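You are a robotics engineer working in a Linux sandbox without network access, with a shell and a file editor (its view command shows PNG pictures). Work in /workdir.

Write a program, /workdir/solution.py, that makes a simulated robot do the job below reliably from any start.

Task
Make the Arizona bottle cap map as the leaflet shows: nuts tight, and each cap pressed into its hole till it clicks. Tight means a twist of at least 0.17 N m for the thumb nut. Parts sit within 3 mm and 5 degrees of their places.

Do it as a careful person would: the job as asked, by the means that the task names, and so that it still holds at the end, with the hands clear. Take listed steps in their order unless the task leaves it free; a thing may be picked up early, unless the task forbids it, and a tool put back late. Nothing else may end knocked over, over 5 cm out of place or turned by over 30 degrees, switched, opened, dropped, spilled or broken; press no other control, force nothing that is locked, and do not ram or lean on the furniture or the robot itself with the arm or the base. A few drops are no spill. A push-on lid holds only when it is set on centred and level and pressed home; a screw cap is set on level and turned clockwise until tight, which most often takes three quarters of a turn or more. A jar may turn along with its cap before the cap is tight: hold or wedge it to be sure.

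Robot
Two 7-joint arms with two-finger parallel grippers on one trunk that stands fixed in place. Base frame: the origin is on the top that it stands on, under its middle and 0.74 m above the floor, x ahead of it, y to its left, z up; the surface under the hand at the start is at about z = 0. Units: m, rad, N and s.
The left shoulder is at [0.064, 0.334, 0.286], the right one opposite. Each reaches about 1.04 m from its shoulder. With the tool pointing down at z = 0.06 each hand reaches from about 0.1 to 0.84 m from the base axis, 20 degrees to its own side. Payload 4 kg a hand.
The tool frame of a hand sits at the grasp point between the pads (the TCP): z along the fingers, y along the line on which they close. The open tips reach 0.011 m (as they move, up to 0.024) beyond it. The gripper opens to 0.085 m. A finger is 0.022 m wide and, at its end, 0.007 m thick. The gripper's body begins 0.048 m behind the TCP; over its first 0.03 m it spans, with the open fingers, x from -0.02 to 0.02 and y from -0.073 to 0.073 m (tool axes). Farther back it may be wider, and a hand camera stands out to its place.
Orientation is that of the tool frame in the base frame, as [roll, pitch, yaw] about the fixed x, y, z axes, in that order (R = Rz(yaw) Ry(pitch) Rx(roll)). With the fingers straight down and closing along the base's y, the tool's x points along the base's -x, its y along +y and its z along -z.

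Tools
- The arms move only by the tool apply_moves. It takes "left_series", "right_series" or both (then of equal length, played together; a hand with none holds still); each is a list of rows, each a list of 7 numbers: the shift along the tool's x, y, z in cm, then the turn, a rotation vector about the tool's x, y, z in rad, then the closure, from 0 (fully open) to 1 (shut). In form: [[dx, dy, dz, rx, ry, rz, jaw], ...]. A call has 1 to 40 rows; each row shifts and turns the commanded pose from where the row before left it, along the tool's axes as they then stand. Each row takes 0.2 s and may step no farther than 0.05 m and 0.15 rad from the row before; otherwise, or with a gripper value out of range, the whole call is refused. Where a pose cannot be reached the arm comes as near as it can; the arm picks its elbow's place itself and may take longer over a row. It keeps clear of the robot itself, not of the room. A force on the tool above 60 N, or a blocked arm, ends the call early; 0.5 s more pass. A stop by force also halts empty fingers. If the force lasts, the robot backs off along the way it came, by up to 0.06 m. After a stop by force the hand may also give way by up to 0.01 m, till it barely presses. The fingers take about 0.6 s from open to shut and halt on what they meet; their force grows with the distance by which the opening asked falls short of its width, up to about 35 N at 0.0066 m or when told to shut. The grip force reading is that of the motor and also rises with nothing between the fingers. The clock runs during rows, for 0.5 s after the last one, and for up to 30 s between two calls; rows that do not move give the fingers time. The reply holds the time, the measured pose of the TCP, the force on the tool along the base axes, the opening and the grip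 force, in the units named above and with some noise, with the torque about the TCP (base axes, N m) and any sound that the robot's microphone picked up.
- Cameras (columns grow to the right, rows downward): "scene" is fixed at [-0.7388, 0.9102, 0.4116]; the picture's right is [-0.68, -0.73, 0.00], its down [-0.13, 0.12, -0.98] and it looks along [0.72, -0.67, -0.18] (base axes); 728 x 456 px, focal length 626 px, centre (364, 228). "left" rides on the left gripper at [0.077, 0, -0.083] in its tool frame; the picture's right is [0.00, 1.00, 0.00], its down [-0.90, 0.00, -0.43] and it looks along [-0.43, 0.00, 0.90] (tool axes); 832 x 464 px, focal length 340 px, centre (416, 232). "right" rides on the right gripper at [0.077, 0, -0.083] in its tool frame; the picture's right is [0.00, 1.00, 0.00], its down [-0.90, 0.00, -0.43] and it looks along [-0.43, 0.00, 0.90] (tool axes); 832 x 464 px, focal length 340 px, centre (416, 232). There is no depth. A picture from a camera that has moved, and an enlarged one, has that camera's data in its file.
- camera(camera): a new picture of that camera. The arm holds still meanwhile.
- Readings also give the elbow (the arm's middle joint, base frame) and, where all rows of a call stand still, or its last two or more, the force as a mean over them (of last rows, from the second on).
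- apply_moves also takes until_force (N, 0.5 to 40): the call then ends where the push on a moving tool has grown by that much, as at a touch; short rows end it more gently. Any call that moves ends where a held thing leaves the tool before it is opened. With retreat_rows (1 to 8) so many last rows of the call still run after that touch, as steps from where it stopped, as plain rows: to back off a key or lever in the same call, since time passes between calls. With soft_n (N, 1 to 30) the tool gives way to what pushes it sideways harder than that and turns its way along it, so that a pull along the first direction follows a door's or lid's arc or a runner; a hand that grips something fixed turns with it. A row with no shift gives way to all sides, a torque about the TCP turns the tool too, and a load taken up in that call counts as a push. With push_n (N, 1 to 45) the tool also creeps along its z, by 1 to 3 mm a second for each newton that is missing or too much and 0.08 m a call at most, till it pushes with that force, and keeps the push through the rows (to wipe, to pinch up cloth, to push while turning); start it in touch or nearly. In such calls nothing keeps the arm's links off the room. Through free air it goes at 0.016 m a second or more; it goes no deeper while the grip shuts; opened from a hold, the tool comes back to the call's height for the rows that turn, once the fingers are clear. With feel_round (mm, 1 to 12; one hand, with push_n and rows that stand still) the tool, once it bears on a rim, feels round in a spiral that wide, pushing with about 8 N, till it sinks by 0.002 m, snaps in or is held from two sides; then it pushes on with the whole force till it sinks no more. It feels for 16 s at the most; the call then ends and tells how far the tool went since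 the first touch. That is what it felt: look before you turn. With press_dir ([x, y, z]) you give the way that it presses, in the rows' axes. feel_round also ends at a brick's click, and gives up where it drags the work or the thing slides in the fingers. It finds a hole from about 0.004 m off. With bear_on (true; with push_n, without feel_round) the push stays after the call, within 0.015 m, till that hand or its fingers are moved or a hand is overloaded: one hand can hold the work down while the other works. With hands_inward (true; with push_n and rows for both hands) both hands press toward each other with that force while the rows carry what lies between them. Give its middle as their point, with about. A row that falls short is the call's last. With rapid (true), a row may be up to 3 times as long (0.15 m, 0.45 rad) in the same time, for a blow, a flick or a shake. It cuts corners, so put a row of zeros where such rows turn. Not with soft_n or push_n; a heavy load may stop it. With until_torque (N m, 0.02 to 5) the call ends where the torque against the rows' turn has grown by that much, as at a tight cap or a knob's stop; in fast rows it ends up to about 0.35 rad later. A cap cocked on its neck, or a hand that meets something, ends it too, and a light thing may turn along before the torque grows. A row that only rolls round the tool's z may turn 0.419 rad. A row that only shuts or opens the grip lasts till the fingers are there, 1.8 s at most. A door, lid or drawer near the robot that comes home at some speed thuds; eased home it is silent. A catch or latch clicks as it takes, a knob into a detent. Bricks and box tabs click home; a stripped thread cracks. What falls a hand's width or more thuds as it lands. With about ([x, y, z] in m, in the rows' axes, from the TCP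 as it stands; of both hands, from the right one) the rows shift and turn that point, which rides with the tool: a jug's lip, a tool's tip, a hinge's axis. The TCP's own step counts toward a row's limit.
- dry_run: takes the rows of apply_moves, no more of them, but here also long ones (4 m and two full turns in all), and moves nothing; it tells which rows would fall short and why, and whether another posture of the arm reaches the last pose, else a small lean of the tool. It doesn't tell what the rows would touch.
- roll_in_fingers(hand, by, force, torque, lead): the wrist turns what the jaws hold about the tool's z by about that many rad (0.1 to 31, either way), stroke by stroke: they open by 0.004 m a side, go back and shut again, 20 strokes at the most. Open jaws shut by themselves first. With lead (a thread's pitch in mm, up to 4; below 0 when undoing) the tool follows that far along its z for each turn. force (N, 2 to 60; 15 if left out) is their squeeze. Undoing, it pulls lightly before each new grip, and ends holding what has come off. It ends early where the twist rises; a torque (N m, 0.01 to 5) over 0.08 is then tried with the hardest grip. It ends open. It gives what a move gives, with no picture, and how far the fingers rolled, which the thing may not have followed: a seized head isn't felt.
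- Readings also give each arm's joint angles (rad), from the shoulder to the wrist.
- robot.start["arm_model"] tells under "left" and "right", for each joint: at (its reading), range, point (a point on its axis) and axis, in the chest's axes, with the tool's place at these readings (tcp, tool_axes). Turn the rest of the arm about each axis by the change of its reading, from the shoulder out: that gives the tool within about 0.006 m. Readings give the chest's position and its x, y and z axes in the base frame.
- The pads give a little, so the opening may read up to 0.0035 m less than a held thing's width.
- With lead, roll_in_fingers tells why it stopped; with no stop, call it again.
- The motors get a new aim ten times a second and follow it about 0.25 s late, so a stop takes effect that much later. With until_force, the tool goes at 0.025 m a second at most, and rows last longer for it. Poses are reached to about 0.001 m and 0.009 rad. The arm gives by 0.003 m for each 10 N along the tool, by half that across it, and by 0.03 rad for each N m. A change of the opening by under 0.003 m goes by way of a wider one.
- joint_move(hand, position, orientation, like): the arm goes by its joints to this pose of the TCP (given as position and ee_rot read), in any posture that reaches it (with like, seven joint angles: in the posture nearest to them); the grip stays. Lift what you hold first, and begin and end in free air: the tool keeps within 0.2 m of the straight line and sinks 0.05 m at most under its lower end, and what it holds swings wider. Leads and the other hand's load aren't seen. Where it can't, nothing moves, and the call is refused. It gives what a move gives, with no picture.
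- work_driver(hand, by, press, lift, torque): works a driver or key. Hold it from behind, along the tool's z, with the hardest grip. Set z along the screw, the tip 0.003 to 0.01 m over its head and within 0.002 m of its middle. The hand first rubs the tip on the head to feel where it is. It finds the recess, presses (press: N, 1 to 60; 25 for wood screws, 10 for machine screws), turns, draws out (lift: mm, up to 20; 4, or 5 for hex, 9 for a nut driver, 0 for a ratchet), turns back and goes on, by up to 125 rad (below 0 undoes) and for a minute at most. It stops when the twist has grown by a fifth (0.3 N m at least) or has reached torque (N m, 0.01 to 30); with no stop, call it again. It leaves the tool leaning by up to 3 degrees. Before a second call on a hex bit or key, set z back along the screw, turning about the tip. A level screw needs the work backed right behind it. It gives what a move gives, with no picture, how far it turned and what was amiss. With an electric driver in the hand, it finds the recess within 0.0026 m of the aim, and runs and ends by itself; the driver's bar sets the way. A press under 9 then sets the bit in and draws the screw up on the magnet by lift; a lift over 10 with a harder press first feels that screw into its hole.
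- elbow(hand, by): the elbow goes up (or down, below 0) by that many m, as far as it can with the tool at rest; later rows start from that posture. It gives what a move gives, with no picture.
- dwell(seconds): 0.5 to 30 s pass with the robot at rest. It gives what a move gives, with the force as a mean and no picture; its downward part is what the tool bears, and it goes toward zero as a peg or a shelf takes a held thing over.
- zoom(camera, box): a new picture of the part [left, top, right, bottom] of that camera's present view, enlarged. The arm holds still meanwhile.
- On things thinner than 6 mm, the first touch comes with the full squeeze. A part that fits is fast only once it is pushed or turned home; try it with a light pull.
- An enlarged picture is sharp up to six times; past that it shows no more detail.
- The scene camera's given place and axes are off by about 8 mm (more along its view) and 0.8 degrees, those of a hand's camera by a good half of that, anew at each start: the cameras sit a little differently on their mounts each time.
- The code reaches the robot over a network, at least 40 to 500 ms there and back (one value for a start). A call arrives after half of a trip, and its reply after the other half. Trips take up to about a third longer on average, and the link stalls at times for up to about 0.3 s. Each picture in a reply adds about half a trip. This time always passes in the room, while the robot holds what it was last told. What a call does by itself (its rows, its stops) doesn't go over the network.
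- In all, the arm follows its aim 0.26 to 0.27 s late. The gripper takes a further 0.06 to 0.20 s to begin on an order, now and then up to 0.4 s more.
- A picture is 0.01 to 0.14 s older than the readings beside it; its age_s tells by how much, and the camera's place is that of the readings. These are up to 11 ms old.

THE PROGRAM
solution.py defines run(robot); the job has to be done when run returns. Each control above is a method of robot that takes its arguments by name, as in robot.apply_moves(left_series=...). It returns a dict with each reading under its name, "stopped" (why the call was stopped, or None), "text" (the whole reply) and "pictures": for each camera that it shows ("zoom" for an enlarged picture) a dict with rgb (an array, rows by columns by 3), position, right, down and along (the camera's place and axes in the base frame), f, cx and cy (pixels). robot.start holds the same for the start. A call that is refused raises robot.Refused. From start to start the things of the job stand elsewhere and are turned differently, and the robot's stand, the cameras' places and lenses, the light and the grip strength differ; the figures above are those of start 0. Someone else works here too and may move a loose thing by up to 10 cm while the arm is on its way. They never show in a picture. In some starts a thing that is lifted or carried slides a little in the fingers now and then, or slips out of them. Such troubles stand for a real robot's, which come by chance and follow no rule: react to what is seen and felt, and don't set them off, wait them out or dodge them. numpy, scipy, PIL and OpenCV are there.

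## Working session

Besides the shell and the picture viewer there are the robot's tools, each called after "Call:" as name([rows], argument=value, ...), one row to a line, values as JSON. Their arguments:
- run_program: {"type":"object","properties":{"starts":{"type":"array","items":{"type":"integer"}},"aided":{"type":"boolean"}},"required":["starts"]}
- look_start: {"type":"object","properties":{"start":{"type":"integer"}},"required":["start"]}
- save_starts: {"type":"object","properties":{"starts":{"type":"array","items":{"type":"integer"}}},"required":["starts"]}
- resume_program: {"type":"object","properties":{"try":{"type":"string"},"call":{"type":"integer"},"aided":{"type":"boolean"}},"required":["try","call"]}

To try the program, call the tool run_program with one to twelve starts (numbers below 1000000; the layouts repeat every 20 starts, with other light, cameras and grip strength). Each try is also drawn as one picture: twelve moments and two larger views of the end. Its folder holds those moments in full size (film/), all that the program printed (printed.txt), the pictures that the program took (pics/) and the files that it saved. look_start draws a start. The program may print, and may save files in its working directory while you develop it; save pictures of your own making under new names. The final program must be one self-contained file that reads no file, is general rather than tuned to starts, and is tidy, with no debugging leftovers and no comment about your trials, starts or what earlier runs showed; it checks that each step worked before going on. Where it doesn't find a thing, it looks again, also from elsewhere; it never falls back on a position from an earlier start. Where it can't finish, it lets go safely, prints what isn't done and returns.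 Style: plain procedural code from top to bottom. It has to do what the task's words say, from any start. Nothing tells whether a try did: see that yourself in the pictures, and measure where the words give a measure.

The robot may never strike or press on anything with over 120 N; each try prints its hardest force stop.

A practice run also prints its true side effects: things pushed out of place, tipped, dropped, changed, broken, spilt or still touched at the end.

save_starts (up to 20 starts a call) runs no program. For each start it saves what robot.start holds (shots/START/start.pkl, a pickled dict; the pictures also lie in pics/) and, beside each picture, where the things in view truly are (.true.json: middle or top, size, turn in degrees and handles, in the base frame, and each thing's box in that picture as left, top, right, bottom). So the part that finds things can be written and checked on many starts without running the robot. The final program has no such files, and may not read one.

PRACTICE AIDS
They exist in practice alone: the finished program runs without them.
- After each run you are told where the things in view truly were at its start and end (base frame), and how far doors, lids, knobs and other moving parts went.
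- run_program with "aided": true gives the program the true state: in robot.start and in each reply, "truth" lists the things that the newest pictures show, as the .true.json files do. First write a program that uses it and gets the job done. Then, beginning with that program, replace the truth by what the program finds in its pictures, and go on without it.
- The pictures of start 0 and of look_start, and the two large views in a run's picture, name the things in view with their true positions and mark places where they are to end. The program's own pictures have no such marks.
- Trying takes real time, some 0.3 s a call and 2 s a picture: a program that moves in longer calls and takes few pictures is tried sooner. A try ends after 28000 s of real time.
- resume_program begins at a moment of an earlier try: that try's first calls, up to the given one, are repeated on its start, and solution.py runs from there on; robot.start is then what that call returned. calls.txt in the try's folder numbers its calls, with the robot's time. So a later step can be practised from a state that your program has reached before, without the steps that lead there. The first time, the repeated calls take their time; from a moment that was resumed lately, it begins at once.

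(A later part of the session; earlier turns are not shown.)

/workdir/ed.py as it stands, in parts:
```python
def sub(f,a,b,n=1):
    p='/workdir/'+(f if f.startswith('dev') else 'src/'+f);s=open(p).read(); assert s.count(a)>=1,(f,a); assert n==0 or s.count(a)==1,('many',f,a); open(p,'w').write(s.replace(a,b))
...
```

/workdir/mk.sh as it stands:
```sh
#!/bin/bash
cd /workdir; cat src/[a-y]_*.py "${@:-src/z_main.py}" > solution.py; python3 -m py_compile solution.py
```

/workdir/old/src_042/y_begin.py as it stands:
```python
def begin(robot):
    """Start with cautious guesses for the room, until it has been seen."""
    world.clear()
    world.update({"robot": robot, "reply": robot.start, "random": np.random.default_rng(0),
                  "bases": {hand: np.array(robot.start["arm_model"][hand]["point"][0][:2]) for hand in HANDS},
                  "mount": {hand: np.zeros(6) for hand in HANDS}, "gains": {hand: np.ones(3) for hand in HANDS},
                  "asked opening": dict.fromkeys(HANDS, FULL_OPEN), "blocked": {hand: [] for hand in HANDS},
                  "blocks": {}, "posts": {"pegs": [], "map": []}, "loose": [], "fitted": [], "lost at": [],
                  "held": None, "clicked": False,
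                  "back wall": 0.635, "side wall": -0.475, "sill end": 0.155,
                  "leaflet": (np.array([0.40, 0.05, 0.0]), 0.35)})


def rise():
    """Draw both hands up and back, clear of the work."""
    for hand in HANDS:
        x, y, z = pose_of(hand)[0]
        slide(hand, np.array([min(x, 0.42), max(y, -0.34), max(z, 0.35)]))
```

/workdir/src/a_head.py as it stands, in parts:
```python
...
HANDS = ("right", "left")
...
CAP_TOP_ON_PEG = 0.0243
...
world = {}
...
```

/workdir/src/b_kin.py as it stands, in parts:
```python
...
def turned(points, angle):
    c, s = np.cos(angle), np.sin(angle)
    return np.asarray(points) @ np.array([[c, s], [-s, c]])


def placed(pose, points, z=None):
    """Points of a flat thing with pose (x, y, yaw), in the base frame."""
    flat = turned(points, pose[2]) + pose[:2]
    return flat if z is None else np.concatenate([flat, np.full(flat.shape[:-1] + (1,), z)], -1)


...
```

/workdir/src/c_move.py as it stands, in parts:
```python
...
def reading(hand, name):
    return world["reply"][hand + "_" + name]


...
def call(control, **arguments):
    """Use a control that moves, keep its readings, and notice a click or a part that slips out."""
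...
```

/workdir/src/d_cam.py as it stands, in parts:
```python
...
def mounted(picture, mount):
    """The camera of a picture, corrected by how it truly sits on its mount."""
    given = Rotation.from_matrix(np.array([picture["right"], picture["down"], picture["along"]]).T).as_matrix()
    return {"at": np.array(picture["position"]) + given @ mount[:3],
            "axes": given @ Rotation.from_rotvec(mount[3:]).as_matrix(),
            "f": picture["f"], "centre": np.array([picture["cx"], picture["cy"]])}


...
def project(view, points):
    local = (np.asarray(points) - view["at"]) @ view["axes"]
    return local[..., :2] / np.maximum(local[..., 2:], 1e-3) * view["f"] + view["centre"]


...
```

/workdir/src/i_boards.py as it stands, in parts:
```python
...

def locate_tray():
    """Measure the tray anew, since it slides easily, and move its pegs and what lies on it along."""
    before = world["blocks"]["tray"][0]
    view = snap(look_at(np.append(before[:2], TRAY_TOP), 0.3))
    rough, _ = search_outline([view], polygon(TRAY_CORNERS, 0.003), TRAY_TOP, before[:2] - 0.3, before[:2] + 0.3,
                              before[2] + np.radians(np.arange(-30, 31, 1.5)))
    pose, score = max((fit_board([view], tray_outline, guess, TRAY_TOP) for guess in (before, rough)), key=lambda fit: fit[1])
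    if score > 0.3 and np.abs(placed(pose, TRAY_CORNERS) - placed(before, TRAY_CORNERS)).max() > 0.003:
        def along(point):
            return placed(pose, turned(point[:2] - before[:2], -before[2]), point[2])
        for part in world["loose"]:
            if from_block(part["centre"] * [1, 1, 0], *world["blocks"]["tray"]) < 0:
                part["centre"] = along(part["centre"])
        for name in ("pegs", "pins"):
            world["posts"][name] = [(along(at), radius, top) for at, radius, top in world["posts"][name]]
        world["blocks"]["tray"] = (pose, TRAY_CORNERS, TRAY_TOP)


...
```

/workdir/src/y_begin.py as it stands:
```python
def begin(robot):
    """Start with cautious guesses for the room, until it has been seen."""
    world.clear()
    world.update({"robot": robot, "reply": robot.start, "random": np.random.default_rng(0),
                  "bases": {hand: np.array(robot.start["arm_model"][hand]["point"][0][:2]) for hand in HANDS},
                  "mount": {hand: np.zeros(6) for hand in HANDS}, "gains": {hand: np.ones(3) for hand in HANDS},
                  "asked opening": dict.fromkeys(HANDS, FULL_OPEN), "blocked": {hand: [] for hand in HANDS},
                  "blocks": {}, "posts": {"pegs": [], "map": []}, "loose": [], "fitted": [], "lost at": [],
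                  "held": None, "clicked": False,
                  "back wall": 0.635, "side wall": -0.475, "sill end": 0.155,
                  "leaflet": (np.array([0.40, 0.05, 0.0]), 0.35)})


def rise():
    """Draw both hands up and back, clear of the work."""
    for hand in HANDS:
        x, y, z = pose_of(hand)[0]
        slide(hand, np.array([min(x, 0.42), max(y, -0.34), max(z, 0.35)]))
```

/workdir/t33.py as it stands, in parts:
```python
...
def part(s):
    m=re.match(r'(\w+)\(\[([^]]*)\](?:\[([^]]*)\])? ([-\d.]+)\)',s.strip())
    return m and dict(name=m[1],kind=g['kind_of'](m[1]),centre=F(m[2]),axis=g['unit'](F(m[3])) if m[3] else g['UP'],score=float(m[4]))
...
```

```bash
cd /workdir && cat src/e_edges.py src/e_fit.py src/f_calib.py; cat ed.py; ./mk.sh; awk 'length>120' solution.py | wc -l;  awk 'length>130' solution.py | wc -l; python3 -c "import black" ; python3 -c "import autopep8"; python3 -c "import yapf"
```

```text
# ---------------------------------------------------------------- edges in pictures

def sample(view, points, image=None):
    pixels = (project(view, points) - 0.5).astype(np.float32)
    return cv2.remap(view["rgb"] if image is None else image, pixels[..., 0], pixels[..., 1], cv2.INTER_LINEAR)


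def unblocked(view):
    """A mask of the pixels that the camera's own hand does not cover."""
    if "free" not in view:
        free = np.ones(view["rgb"].shape[:2], np.float32)
        tcp, tool = tool_of(view["picture"])
        tip, half = tip_reach(view["opening"]), view["opening"] / 2
        for sign in (-1, 1):
            pad = [(x, sign * (half + y), tip + z) for x in (-0.012, 0.012)
                   for y, z in ((-0.0007, 0.001), (0.008, 0.001), (0.016, -0.007), (-0.0007, -0.04), (0.02, -0.04))]
            links = [(x, sign * y, z) for x in (-0.02, 0.02)
                     for y, z in ((half, tip - 0.038), (half + 0.03, tip - 0.034), (0.075, -0.05), (0.0, -0.05))]
            for corners in (pad, links):
                outline = project(view, tcp + np.array(corners) @ tool.T).clip(-9000, 9000).astype(np.int32)
                cv2.fillConvexPoly(free, cv2.convexHull(outline), 0)
        view["free"] = cv2.erode(free, np.ones((5, 5)), borderValue=0)
    return view["free"]


def in_sight(view, points):
    shape = np.shape(points)[:-1]
    return sample(view, np.reshape(points, (-1, shape[-1] if shape else 1, 3)), unblocked(view)).reshape(shape) > 0.99


def level_grid(low, high, cell, z):
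    """Points of a level plane, with x along the rows and y along the columns."""
    x, y = np.meshgrid(*map(np.arange, low, high, np.broadcast_to(cell, 2)), indexing="ij")
    return np.stack([x, y, np.full_like(x, z)], -1)


def edge_field(image, blur, faint):
    """Edge directions as doubled angles; of length 1 where the contrast is well above faint."""
    image = cv2.GaussianBlur(np.log(image + 15), (0, 0), blur)
    slope = (np.gradient(image, axis=0) + 1j * np.gradient(image, axis=1)) * blur
    return ((slope ** 2).sum(-1) / ((np.abs(slope) ** 2).sum(-1) + faint ** 2)).astype(np.complex64)


def match(field, cells, normals):
    """How well an outline lies on edges, for each cell as its origin."""
    size = int(np.abs(cells).max()) + 2
    kernel = np.zeros((2 * size + 1, 2 * size + 1), np.complex64)
    rows, columns = np.round(cells + size).astype(int).T
    np.add.at(kernel, (rows, columns), (normals[:, 0] + 1j * normals[:, 1]) ** 2 / len(cells))
    return sum(cv2.filter2D(np.ascontiguousarray(part(field)), -1, np.ascontiguousarray(part(kernel)),
                            borderType=cv2.BORDER_CONSTANT) for part in (np.real, np.imag))


def peaks(score, apart, least):
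    """Rows and columns of the local maxima, the best first."""
    found = np.argwhere((score >= cv2.dilate(score, np.ones((2 * apart + 1,) * 2))) & (score > least))
    return found[np.argsort(-score[tuple(found.T)])]


def circle(centre, radius, count):
    """Points and normals of a flat circle."""
    normals = heading(np.arange(count) * 2 * np.pi / count)[:, :2]
    return centre + radius * normals, normals


def polygon(corners, spacing):
    """Points and normals along a flat, closed outline."""
    points, normals = [], []
    for a, b in zip(corners, np.roll(corners, -1, 0)):
        count = max(1, int(np.linalg.norm(b - a) / spacing))
        points.append(a + np.outer((np.arange(count) + 0.5) / count, b - a))
        normals.append(np.tile(turned(unit(b - a), np.pi / 2), (count, 1)))
    return np.vstack(points), np.vstack(normals)


def level_field(views, grid, blur, faint=0.02):
    """The edges on a level plane, as a mean over the views that see each point."""
    total, count = 0, 0
    for view in views:
        free = cv2.erode(sample(view, grid, unblocked(view)), np.ones((5, 5)))
        total = total + edge_field(sample(view, grid), blur, faint) * free
        count = count + free
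    return total / np.maximum(count, 1)


def search_outline(views, outline, z, low, high, yaws, cell=0.003):
    """The pose and the score at which a flat outline best lies on the edges within an area."""
    points, normals = outline
    grid = level_grid(low, high, cell, z)
    field = level_field(views, grid, 1.0)
    best = (None, -1.0)
    for yaw in yaws:
        score = match(field, turned(points, yaw) / cell, turned(normals, yaw))
        if score.max() > best[1]:
            best = (np.array([*grid.reshape(-1, 3)[score.argmax(), :2], yaw]), score.max())
    return best


# ---------------------------------------------------------------- fitting outlines

def blurred(view, sigma):
    """The picture in log colours, blurred by about sigma pixels."""
    level = int(np.clip(round(2 * np.log2(sigma)), -1, 6))
    if level not in view:
        view[level] = cv2.GaussianBlur(np.log(view["rgb"] + 15), (0, 0), 2 ** (level / 2))
    return view[level]


def edges_near(view, points, tangents, reach):
    """For outline points: their normals across the line of sight, the way to the edge nearby, and its clearness."""
    rays = points - view["at"]
    pixel = np.median(rays @ view["axes"][:, 2]) / view["f"]
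    step = max(reach / 6, 0.6 * pixel)
    normals = unit(np.cross(tangents, rays))
    beside = unit(np.cross(rays, normals))
    ticks = np.arange(-8, 9)
    line = points[:, None] + step * ticks[:, None] * normals[:, None]
    image = blurred(view, 0.8 * step / pixel)
    left, middle, right = (sample(view, line + side * step * beside[:, None], image) for side in (-1, 0, 1))
    across = np.linalg.norm(np.gradient(left + middle + right, axis=1), axis=-1) / 3
    clear = across ** 2 / (across ** 2 + 2 * ((right - left) ** 2).sum(-1) + 0.012 ** 2)
    crest = (across[:, 1:-1] > across[:, :-2]) & (across[:, 1:-1] >= across[:, 2:])
    merit = crest * (clear * across ** 0.3 * np.exp(-(ticks / 6) ** 2))[:, 1:-1]
    rows, best = np.arange(len(points)), merit.argmax(1) + 1
    before, here, after = (across[rows, best + i] for i in (-1, 0, 1))
    ways = step * (ticks[best] + np.clip((after - before) / (4 * here - 2 * after - 2 * before + 1e-9), -0.5, 0.5))
    return normals, ways, clear[rows, best] * crest.any(1), step


def fit_outline(views, outline, centre, turn, slack, reaches):
    """Move a thing till its outline lies on edges. slack is how freely it shifts and turns; gives the pose and a score."""
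    moved, score = np.zeros(6), 0.0
    for reach in np.repeat(reaches, 2):
        slopes, ways, clears, steps = [], [], [], []
        for view in views:
            points, tangents = outline((view["at"] - centre) @ turn)
            points, tangents = centre + points @ turn.T, tangents @ turn.T
            seen = in_sight(view, points)
            if seen.sum() > 8:
                normals, way, clear, step = edges_near(view, points[seen], tangents[seen], reach)
                slopes.append(np.hstack([normals, np.cross(points[seen] - centre, normals)]) * slack / step)
                ways.append(way / step)
                clears.append(clear)
        if not ways:
            return centre, turn, 0.0
        slopes, ways, clears = np.vstack(slopes), np.concatenate(ways), np.concatenate(clears)
        change = np.zeros(6)
        for spread in (5, 3, 2, 1.5):
            weights = clears / (1 + ((ways - slopes @ change) / spread) ** 2) ** 2 / 8
            change = np.linalg.solve((slopes.T * weights) @ slopes + np.eye(6), (slopes.T * weights) @ ways - moved)
        moved += change
        centre, turn = centre + (change * slack)[:3], Rotation.from_rotvec((change * slack)[3:]).as_matrix() @ turn
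        score = (clears * np.exp(-((ways - slopes @ change) / 2) ** 2)).sum() / (len(ways) + 6)
    return centre, turn, score


def round_outline(eye, profile, count=48):
    """Points and tangents of what an eye sees of a round thing with a profile of (radius, z) in mm."""
    radius, z = np.array([(0, profile[0][1]), *profile, (0, profile[-1][1])]).T / 1000
    out = heading(np.arange(count) * 2 * np.pi / count)
    circles = radius[:, None, None] * out + z[:, None, None] * UP
    normals = np.diff(z)[:, None, None] * out - np.diff(radius)[:, None, None] * UP
    facing = ((eye - circles[1:]) * normals).sum(-1) > 0
    on_end = np.isin(z[1:-1], z[[0, -1]])[:, None] & (abs(eye[2]) > 0.2 * np.linalg.norm(eye))
    drawn = (facing[1:] != facing[:-1]) | (facing[1:] & on_end)
    points, tangents = [circles[1:-1][drawn]], [np.cross(UP, circles[1:-1][drawn])]
    i = np.diff(z).argmax()
    widening, length, aside = radius[i + 1] - radius[i], z[i + 1] - z[i], max(np.hypot(*eye[:2]), 1e-9)
    cosine = (radius[i] + (eye[2] - z[i]) * widening / length) / aside
    if abs(cosine) < 0.9:
        along = np.linspace(0, 1, int(count * length / (6 * radius[i]) * aside / np.linalg.norm(eye)) + 2)[1:-1, None]
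        for out in heading(np.arctan2(eye[1], eye[0]) + np.array([-1, 1]) * np.arccos(cosine)):
            rise = widening * out + length * UP
            points.append(radius[i] * out + z[i] * UP + along * rise)
            tangents.append(np.tile(rise, (len(along), 1)))
    return np.vstack(points), np.vstack(tangents)


def cap_outline(eye):
    """The outline of a cap, with the edge of its inner floor where that shows through its mouth."""
    radius, z = CAP_INSIDE
    floor, tangents = raised(circle(0, radius, 48), z)
    mouth = floor + (eye - floor) * (z + SIZE["cap"][1] / 2) / max(z - eye[2], 0.01)
    shown = np.linalg.norm(mouth[:, :2], axis=1) < 0.0148
    return joined([round_outline(eye, PROFILES["cap"]), (floor[shown], tangents[shown])])


def part_outline(kind):
    return cap_outline if kind == "cap" else lambda eye: round_outline(eye, PROFILES[kind])


def with_axis(axis):
    """A turn that takes z to an axis."""
    return Rotation.align_vectors([axis], [UP])[0].as_matrix()


# ---------------------------------------------------------------- calibration

def ring_centre(view, whiteness, centre):
    """The middle of the ring printed on a level cap, or None where no clean ring shows."""
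    _, normals = circle(0, 1, 40)
    offsets = np.linspace(-0.0024, 0.0024, 25)
    basis = np.column_stack([normals, np.ones(len(normals))])
    for _ in range(3):
        flat = centre[:2] + normals[:, None] * (RING_RADIUS + offsets)[:, None]
        across = sample(view, np.dstack([flat, np.full(flat.shape[:2], centre[2])]), whiteness)
        across = across - np.linspace(across[:, 0], across[:, -1], len(offsets)).T
        across *= np.sign(across.sum())
        weight = np.maximum(across - 0.3 * across.max(1, keepdims=True), 1e-9)
        found = weight @ offsets / weight.sum(1)
        change = np.linalg.lstsq(basis, found, rcond=None)[0]
        centre = centre + [change[0], change[1], 0]
    clean = np.std(found - basis @ change) < 0.0003 and abs(change[2]) < 0.0009
    return centre if clean and in_sight(view, centre + 0.011 * heading(SIDES)).all() else None


def rings_in(view):
    """The rings of the caps that stand on their pegs."""
    cell = 0.0008
    grid = level_grid((0.05, -0.6), (0.65, 0.15), cell, CAP_TOP_ON_PEG)
    whiteness = view["rgb"].min(-1)
    off = np.linalg.norm(np.mgrid[-14:15, -14:15], axis=0) * cell - RING_RADIUS
    kernel = (1 - (off / 0.001) ** 2) * np.exp(-(off / 0.001) ** 2 / 2)
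    flat = sample(view, grid, whiteness)
    inside = (np.abs(off) < 0.0022).astype(np.float32)
    kernel = ((kernel - np.average(kernel, weights=inside)) * inside).astype(np.float32)
    mean, square = (cv2.filter2D(image, -1, inside / inside.sum()) for image in (flat, flat ** 2))
    score = cv2.filter2D(flat, -1, kernel) / np.sqrt((np.abs(square - mean ** 2) + 4) * inside.sum() * (kernel ** 2).sum())
    found = [ring_centre(view, whiteness, grid[tuple(at)]) for at in peaks(np.abs(score), 18, 0.35)[:25]]
    return np.array([centre for centre in found if centre is not None]).reshape(-1, 3)


def fit_mount(hand, views):
    """Find how the camera sits on the hand, from the same rings seen from several sides."""
    for _ in range(2):
        places, seen = [], []
        for view in views:
            view.update(mounted(view["picture"], world["mount"][hand]))
            for centre in rings_in(view):
                known = [i for i, place in enumerate(places) if np.linalg.norm(place - centre) < 0.03]
                seen.append((view["picture"], known[0] if known else len(places), project(view, centre)))
                places += [] if known else [centre]

        def misses(x):
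            cameras = {id(view["picture"]): mounted(view["picture"], x[:6]) for view in views}
            rings = np.column_stack([x[6:].reshape(-1, 2), np.full(len(places), CAP_TOP_ON_PEG)])
            return np.concatenate([project(cameras[id(picture)], rings[i]) - pixel for picture, i, pixel in seen]
                                  + [x[:6] / [0.03, 0.03, 0.03, 0.06, 0.06, 0.06]])

        if len(seen) - len(places) < 8:
            return False
        fit = least_squares(misses, [*world["mount"][hand], *np.array(places)[:, :2].ravel()],
                            loss="soft_l1", f_scale=0.2, x_scale=0.001)
        world["mount"][hand] = fit.x[:6]
    for view in views:
        view.update(mounted(view["picture"], fit.x[:6]))
        view.pop("free", None)
    return np.median(np.abs(fit.fun)) < 0.3


def sub(f,a,b,n=1):
    p='/workdir/'+(f if f.startswith('dev') else 'src/'+f);s=open(p).read(); assert s.count(a)>=1,(f,a); assert n==0 or s.count(a)==1,('many',f,a); open(p,'w').write(s.replace(a,b))
def fn(f,name,new):
    import re
    p='/workdir/src/'+f;s=open(p).read();m=re.search(r'^def %s\(.*?(?=^def |\Z)'%name,s,re.S|re.M);assert m,name
    open(p,'w').write(s[:m.start()]+(new.strip('\n')+'\n\n\n' if new.strip() else '')+s[m.end():])
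64
26Traceback (most recent call last):
  File "<string>", line 1, in <module>
    import black
ModuleNotFoundError: No module named 'black'
Traceback (most recent call last):
  File "<string>", line 1, in <module>
    import autopep8
ModuleNotFoundError: No module named 'autopep8'
Traceback (most recent call last):
  File "<string>", line 1, in <module>
    import yapf
ModuleNotFoundError: No module named 'yapf'
```

```bash
cd /workdir && cp -r src old/src_047 && cat > /tmp/e2.py <<'E'
from ed import *
sub('y_begin.py','''    """Draw both hands up and back, clear of the work."""
    for hand in HANDS:
''','''    """Draw both hands up and back, clear of the work; first the right elbow in, if it leans toward the side wall."""
    if reading("right", "elbow")[1] < world["side wall"] + 0.08:
        call("elbow", hand="right", by=0.05)
    for hand in HANDS:
''')
sub('i_boards.py','''        def along(point):
            return placed(pose, turned(point[:2] - before[:2], -before[2]), point[2])
''','')
sub('i_boards.py','along(part["centre"])','moved_along(part["centre"], before, pose)')
sub('i_boards.py','[(along(at), radius, top) for at, radius, top in world["posts"][name]]','[(moved_along(at, before, pose), *size) for at, *size in world["posts"][name]]')
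sub('i_boards.py','''def locate_tray():''','''def moved_along(point, before, after):
    """Where a point on a board gets to when the board goes from one pose to another."""
    return placed(after, turned(point[:2] - before[:2], -before[2]), point[2])


def locate_tray():''')
sub('f_calib.py','''
        def misses(x):
            cameras = {id(view["picture"]): mounted(view["picture"], x[:6]) for view in views}
            rings = np.column_stack([x[6:].reshape(-1, 2), np.full(len(places), CAP_TOP_ON_PEG)])
            return np.concatenate([project(cameras[id(picture)], rings[i]) - pixel for picture, i, pixel in seen]
                                  + [x[:6] / [0.03, 0.03, 0.03, 0.06, 0.06, 0.06]])

''','')
sub('f_calib.py','''least_squares(misses, [*world["mount"][hand], *np.array(places)[:, :2].ravel()],
                            loss="soft_l1", f_scale=0.2, x_scale=0.001)''','''least_squares(ring_misses, [*world["mount"][hand], *np.array(places)[:, :2].ravel()],
                            loss="soft_l1", f_scale=0.2, x_scale=0.001, args=(views, seen))''')
sub('f_calib.py','''def fit_mount(''','''def ring_misses(guess, views, seen):
    """How far rings are seen from where a guess of the mount and of their places puts them, in pixels."""
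    mount, places = guess[:6], guess[6:].reshape(-1, 2)
    cameras = {id(view["picture"]): mounted(view["picture"], mount) for view in views}
    rings = np.column_stack([places, np.full(len(places), CAP_TOP_ON_PEG)])
    return np.concatenate([project(cameras[id(picture)], rings[i]) - pixel for picture, i, pixel in seen]
                          + [mount / [0.03, 0.03, 0.03, 0.06, 0.06, 0.06]])


def fit_mount(''')
E
./py /tmp/e2.py; awk 'length>120 {print FILENAME":"FNR":"$0}' src/*.py
```

```text
src/a_head.py:17:LENS_AXES = np.array([[0, 1, 0], [-np.cos(LENS_TILT), 0, -np.sin(LENS_TILT)], [-np.sin(LENS_TILT), 0, np.cos(LENS_TILT)]])
src/c_move.py:95:    """Free postures around the straight way between two others, the nearest first, and last the start with its elbow upright."""
src/c_move.py:140:    """Go to a posture; where the robot refuses, by way of the one halfway. A blocked arm goes back, and shuns that spot."""
src/d_cam.py:39:    picture = dict(world["robot"].start["pictures"][hand], position=tcp + tool @ LENS, right=right, down=down, along=along)
src/d_cam.py:67:    fits = np.isfinite(awkward) & (clearance(hand, joints, reading(hand, "gripper_width"), REST[other_hand(hand)]) > 0.011)
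src/d_cam.py:90:    gaps = np.minimum(clearance(hand, joints, opening, REST[other_hand(hand)]), finger_clearance(tcp, tool, finger_balls(opening)))
src/d_cam.py:131:        look_from(hand, lens + world["random"].uniform(-0.012, 0.012, 3), np.radians(side + np.array([0, 20, -20, 45, -45])))
src/e_fit.py:33:    """Move a thing till its outline lies on edges. slack is how freely it shifts and turns; gives the pose and a score."""
src/f_calib.py:32:    score = cv2.filter2D(flat, -1, kernel) / np.sqrt((np.abs(square - mean ** 2) + 4) * inside.sum() * (kernel ** 2).sum())
src/g_room.py:19:    score = np.array([step_score(views, feet + along * heading(yaw + np.pi / 2), 0.004 * heading(yaw), paper) for yaw in yaws])
src/g_room.py:26:    score = sum(step_score(views, feet + sign * LEAFLET_HALF * left + slope, -sign * 0.004 * left, paper) for sign in (-1, 1))
src/g_room.py:40:    side = find_wall(views, level_grid((0.1, -0.8), (0.6, -0.42), (0.015, 0.003), 0).transpose(1, 0, 2), heading(-np.pi / 2))[1]
src/g_room.py:41:    back = find_wall(views, level_grid((0.58, side + 0.03), (0.9, foot[1] - LEAFLET_HALF - 0.1), (0.003, 0.005), 0), heading(0))[0]
src/g_room.py:42:    world.update({"leaflet": (foot, LEAFLET_HALF + 0.002), "side wall": side, "back wall": back, "sill end": back - 0.58})
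src/h_parts.py:30:        seen = cv2.resize(np.float32(~hidden(view["at"], grid[::4, ::4])), odd.shape[::-1]) * sample(view, grid, unblocked(view))
src/h_parts.py:32:        total = total + seen * cv2.GaussianBlur(cv2.morphologyEx(cv2.GaussianBlur(odd, (0, 0), 1), cv2.MORPH_OPEN, np.ones((5, 5))), (0, 0), 2)
src/h_parts.py:89:    """How well the worst third of an outline lies on edges. A board's corner, say, serves only half of a part's outline."""
src/h_parts.py:94:    merits, thirds = seen * clears * np.exp(-(ways / step / 2) ** 2), unit(pixels - pixels.mean(0)) @ heading(SIDES)[:, :2].T > 0.5
src/h_parts.py:99:    """How well a part's silhouette lies on edges where it does so least. The straight edges of boards leave its ends open."""
src/h_parts.py:107:    merits, normals = clears * np.exp(-(ways / step / 2) ** 2) * in_sight(view, points[outer]), unit(normals @ view["axes"][:, :2])
src/h_parts.py:113:    """Fit a part to pictures and rate the fit. Its height has some give, though one picture alone does not change it."""
src/h_parts.py:128:    return dict(part, centre=on_level(view, project(view, part["centre"]), height)) if abs(height - part["centre"][2]) < most else part
src/h_parts.py:134:    image, free = (cv2.resize(v, None, fx=scale, fy=scale, interpolation=cv2.INTER_AREA) for v in (view["rgb"], unblocked(view)))
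src/h_parts.py:143:    for axis, pixel in best_guesses(axes[level], scores[level], pixels, 2) + best_guesses(axes[~level], scores[~level], pixels, 8):
src/h_parts.py:145:            fit = fit_part([view], {"kind": kind, "centre": on_level(view, pixel, height), "axis": axis}, reaches=(0.003, 0.0015))
src/h_parts.py:174:    """The names that suit a part's tone. A spacer, like a cap's inside, mirrors what is around it, and only must not be gaudy."""
src/h_parts.py:185:    """Whether what looks like a nut or a cap is only a hole of the cutout: it lies at one, is drab and shows no printed ring."""
src/h_parts.py:191:    return fit_outline([view], lambda _: ring, part["centre"], with_axis(part["axis"]), np.full(6, 5e-4), (0.001,))[2] < 0.45
src/h_parts.py:201:    _, _, score = fit_outline([view], lambda _: raised(circle(0, 0.0032, 32), 0), nut["centre"] + SIZE["nut"][1] / 2 * shown,
src/h_parts.py:209:    return np.linalg.norm(part["centre"] - other["centre"]) < 0.004 and (abs(aligned) if part["kind"] == "spacer" else aligned) > 0.97
src/h_parts.py:240:        suited = [name for name in names if former and is_same(part, former) or any(name in names_by_tone(view, part) for view in views)]
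src/i_boards.py:10:    return np.column_stack([points, np.full(len(points), z)]), np.column_stack([turned(normals, np.pi / 2), np.zeros(len(points))])
src/i_boards.py:23:    covered = MAP_TOP if CUTOUT in world["fitted"] else PLAQUE_TOP + SIZE["spacer"][1] * (("spacer", place) in world["fitted"])
src/i_boards.py:88:    pose, _ = search_outline(views, polygon(PLAQUE_CORNERS, 0.003), PLAQUE_TOP, *AREA, np.radians(np.arange(-180, 0, 1.5)))
src/i_boards.py:134:    pose, score = max((fit_board([view], tray_outline, guess, TRAY_TOP) for guess in (before, rough)), key=lambda fit: fit[1])
src/i_boards.py:157:                fits.append(fit_cutout(view, np.append(pose[:2], z), about_z(pose[2]), (0.012, 0.008, 0.004, 0.002, 0.001)))
src/j_stock.py:35:    """Note the tray's pegs and pins, and the caps on the pegs, sharing out among them the colours that the kit holds."""
src/j_stock.py:66:    """The part that a picture shows near a point, or None. Where it is doubtful or not level, a picture from another side decides."""
src/j_stock.py:127:    world["blocks"].update(tray=(tray, TRAY_CORNERS, TRAY_TOP), rest=(cutout, CUTOUT_BOUNDS, CUTOUT_TOP_ON_REST - CUTOUT_THICKNESS))
src/k_plan.py:57:    """Tool poses that take a cap whose rim lies on something: only the corners of the pads hold on its sloping skirt."""
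src/k_plan.py:73:    """The kinds of grip that suit a part, each with its tool poses, its cost, the opening asked for, and the widths that it may hold."""
src/k_plan.py:85:    """The lean of the tool at which a part stands upright, for its axis in the tool frame. A spacer has no wrong end."""
src/k_plan.py:96:    """The best pose for a grip. onward is the cost of putting the part on its seat at each lean, relay that of setting it down first."""
src/k_plan.py:152:    plans = [cheapest(hand, tcp, tool_axes(SIDES), width + 0.008, width, 0.15 * (not at_rest(other_hand(hand))), but, hover)
src/k_plan.py:163:    A part that has strayed onto the plaque comes first, since it is in the way there. A grip that has missed costs more."""
src/k_plan.py:169:        plans = [plan_grip(hand, part, dict(grip, cost=grip["cost"] + 1.25 * misses.count(grip["way"])), leans, onward[hand], relay, whim)
src/k_plan.py:183:    around = spots[:, None] + np.vstack([radius * heading(SIDES) for radius in (0.008, 0.016, 0.024, 0.032)]) + 0.005 * UP
src/k_plan.py:200:    """For a part with an axis in the tool frame: tool axes, its tilts, its centres from the spot, the wipes that lead there, and costs.
src/k_plan.py:218:    """Plans for setting the held part down as upright as may be, where it can be taken again for its seat; the best first."""
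src/k_plan.py:233:                again = min(plan_grip(name, clear_of_floor, grips(clear_of_floor, LEANS[:1])[0], LEANS[:1], onward[name], 6)["cost"]
src/k_plan.py:247:    _, first, last = max((min(gaps[first:last + 1].min(), 0.018) * 250 + 0.1 * (last - first) - 0.02 * abs(first + last - 54), first, last)
src/l_hold.py:60:         with_axis(unit(pinched if grip["way"] == "face" else part["axis"] - pinched)), [(0, 0, 0, SIZE[part["kind"]][0] + 0.002)])
src/l_hold.py:81:                                          Rotation.from_rotvec([0, tipped, 0]).as_matrix() @ held["turn"], slack, (0.003, 0.0015, 0.0008))
src/l_hold.py:212:    """Lower the held part over a stud to within most_short of its seat, trying a little to each side where it stops sooner."""
src/m_steps.py:14:    centre, _, score = fit_outline([snap(hand, top - 0.005 * UP, 0.04)], lambda eye: bare_stud(eye, place), top, np.eye(3),
src/m_steps.py:30:    """The part as a close picture shows it about upright at its seat, or None. A nut may be high on its stud, a cap beside its hole."""
src/m_steps.py:35:    fits = [fit_part([view], dict(seated, centre=seated["centre"] + height * UP)) for height in ((0, 0.0035, 0.007) if name == "nut" else (0,))]
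src/m_steps.py:100:    hold(hand, "cutout", centre, turn, [(x, y, 0, 0.016) for x in np.linspace(-0.085, 0.085, 7) for y in np.linspace(-0.104, 0.104, 8)])
src/m_steps.py:101:    slide(hand, np.array([*tcp[:2], max(centre[2] + 0.045, 0.095) + plan["grip"][0][2]]), about_z(flat_pose(centre, turn)[2]) @ plan["grip"][1], step=0.008)
src/m_steps.py:114:            centre, turn, score = fit_cutout(in_tool_frame(snap(hand)), held["centre"], held["turn"], (0.004, 0.002, 0.001))
src/m_steps.py:140:    centre, turn, score = fit_cutout(snap(hand), np.append(world["map"][:2], MAP_TOP), about_z(world["map"][2]), (0.004, 0.002, 0.001))
src/m_steps.py:168:    """Run the nut down its stud with a moderate grip, then tighten it slowly with the hardest, to well past what is asked."""
src/m_steps.py:221:    """Press a cap into its hole till it clicks. One that lies off or aslant is first drawn there by its rear, which holds it level."""
src/z_main.py:30:    """The leaflet's steps in their order. Within one, places near the tray come first, so that caps cross few open holes."""
```

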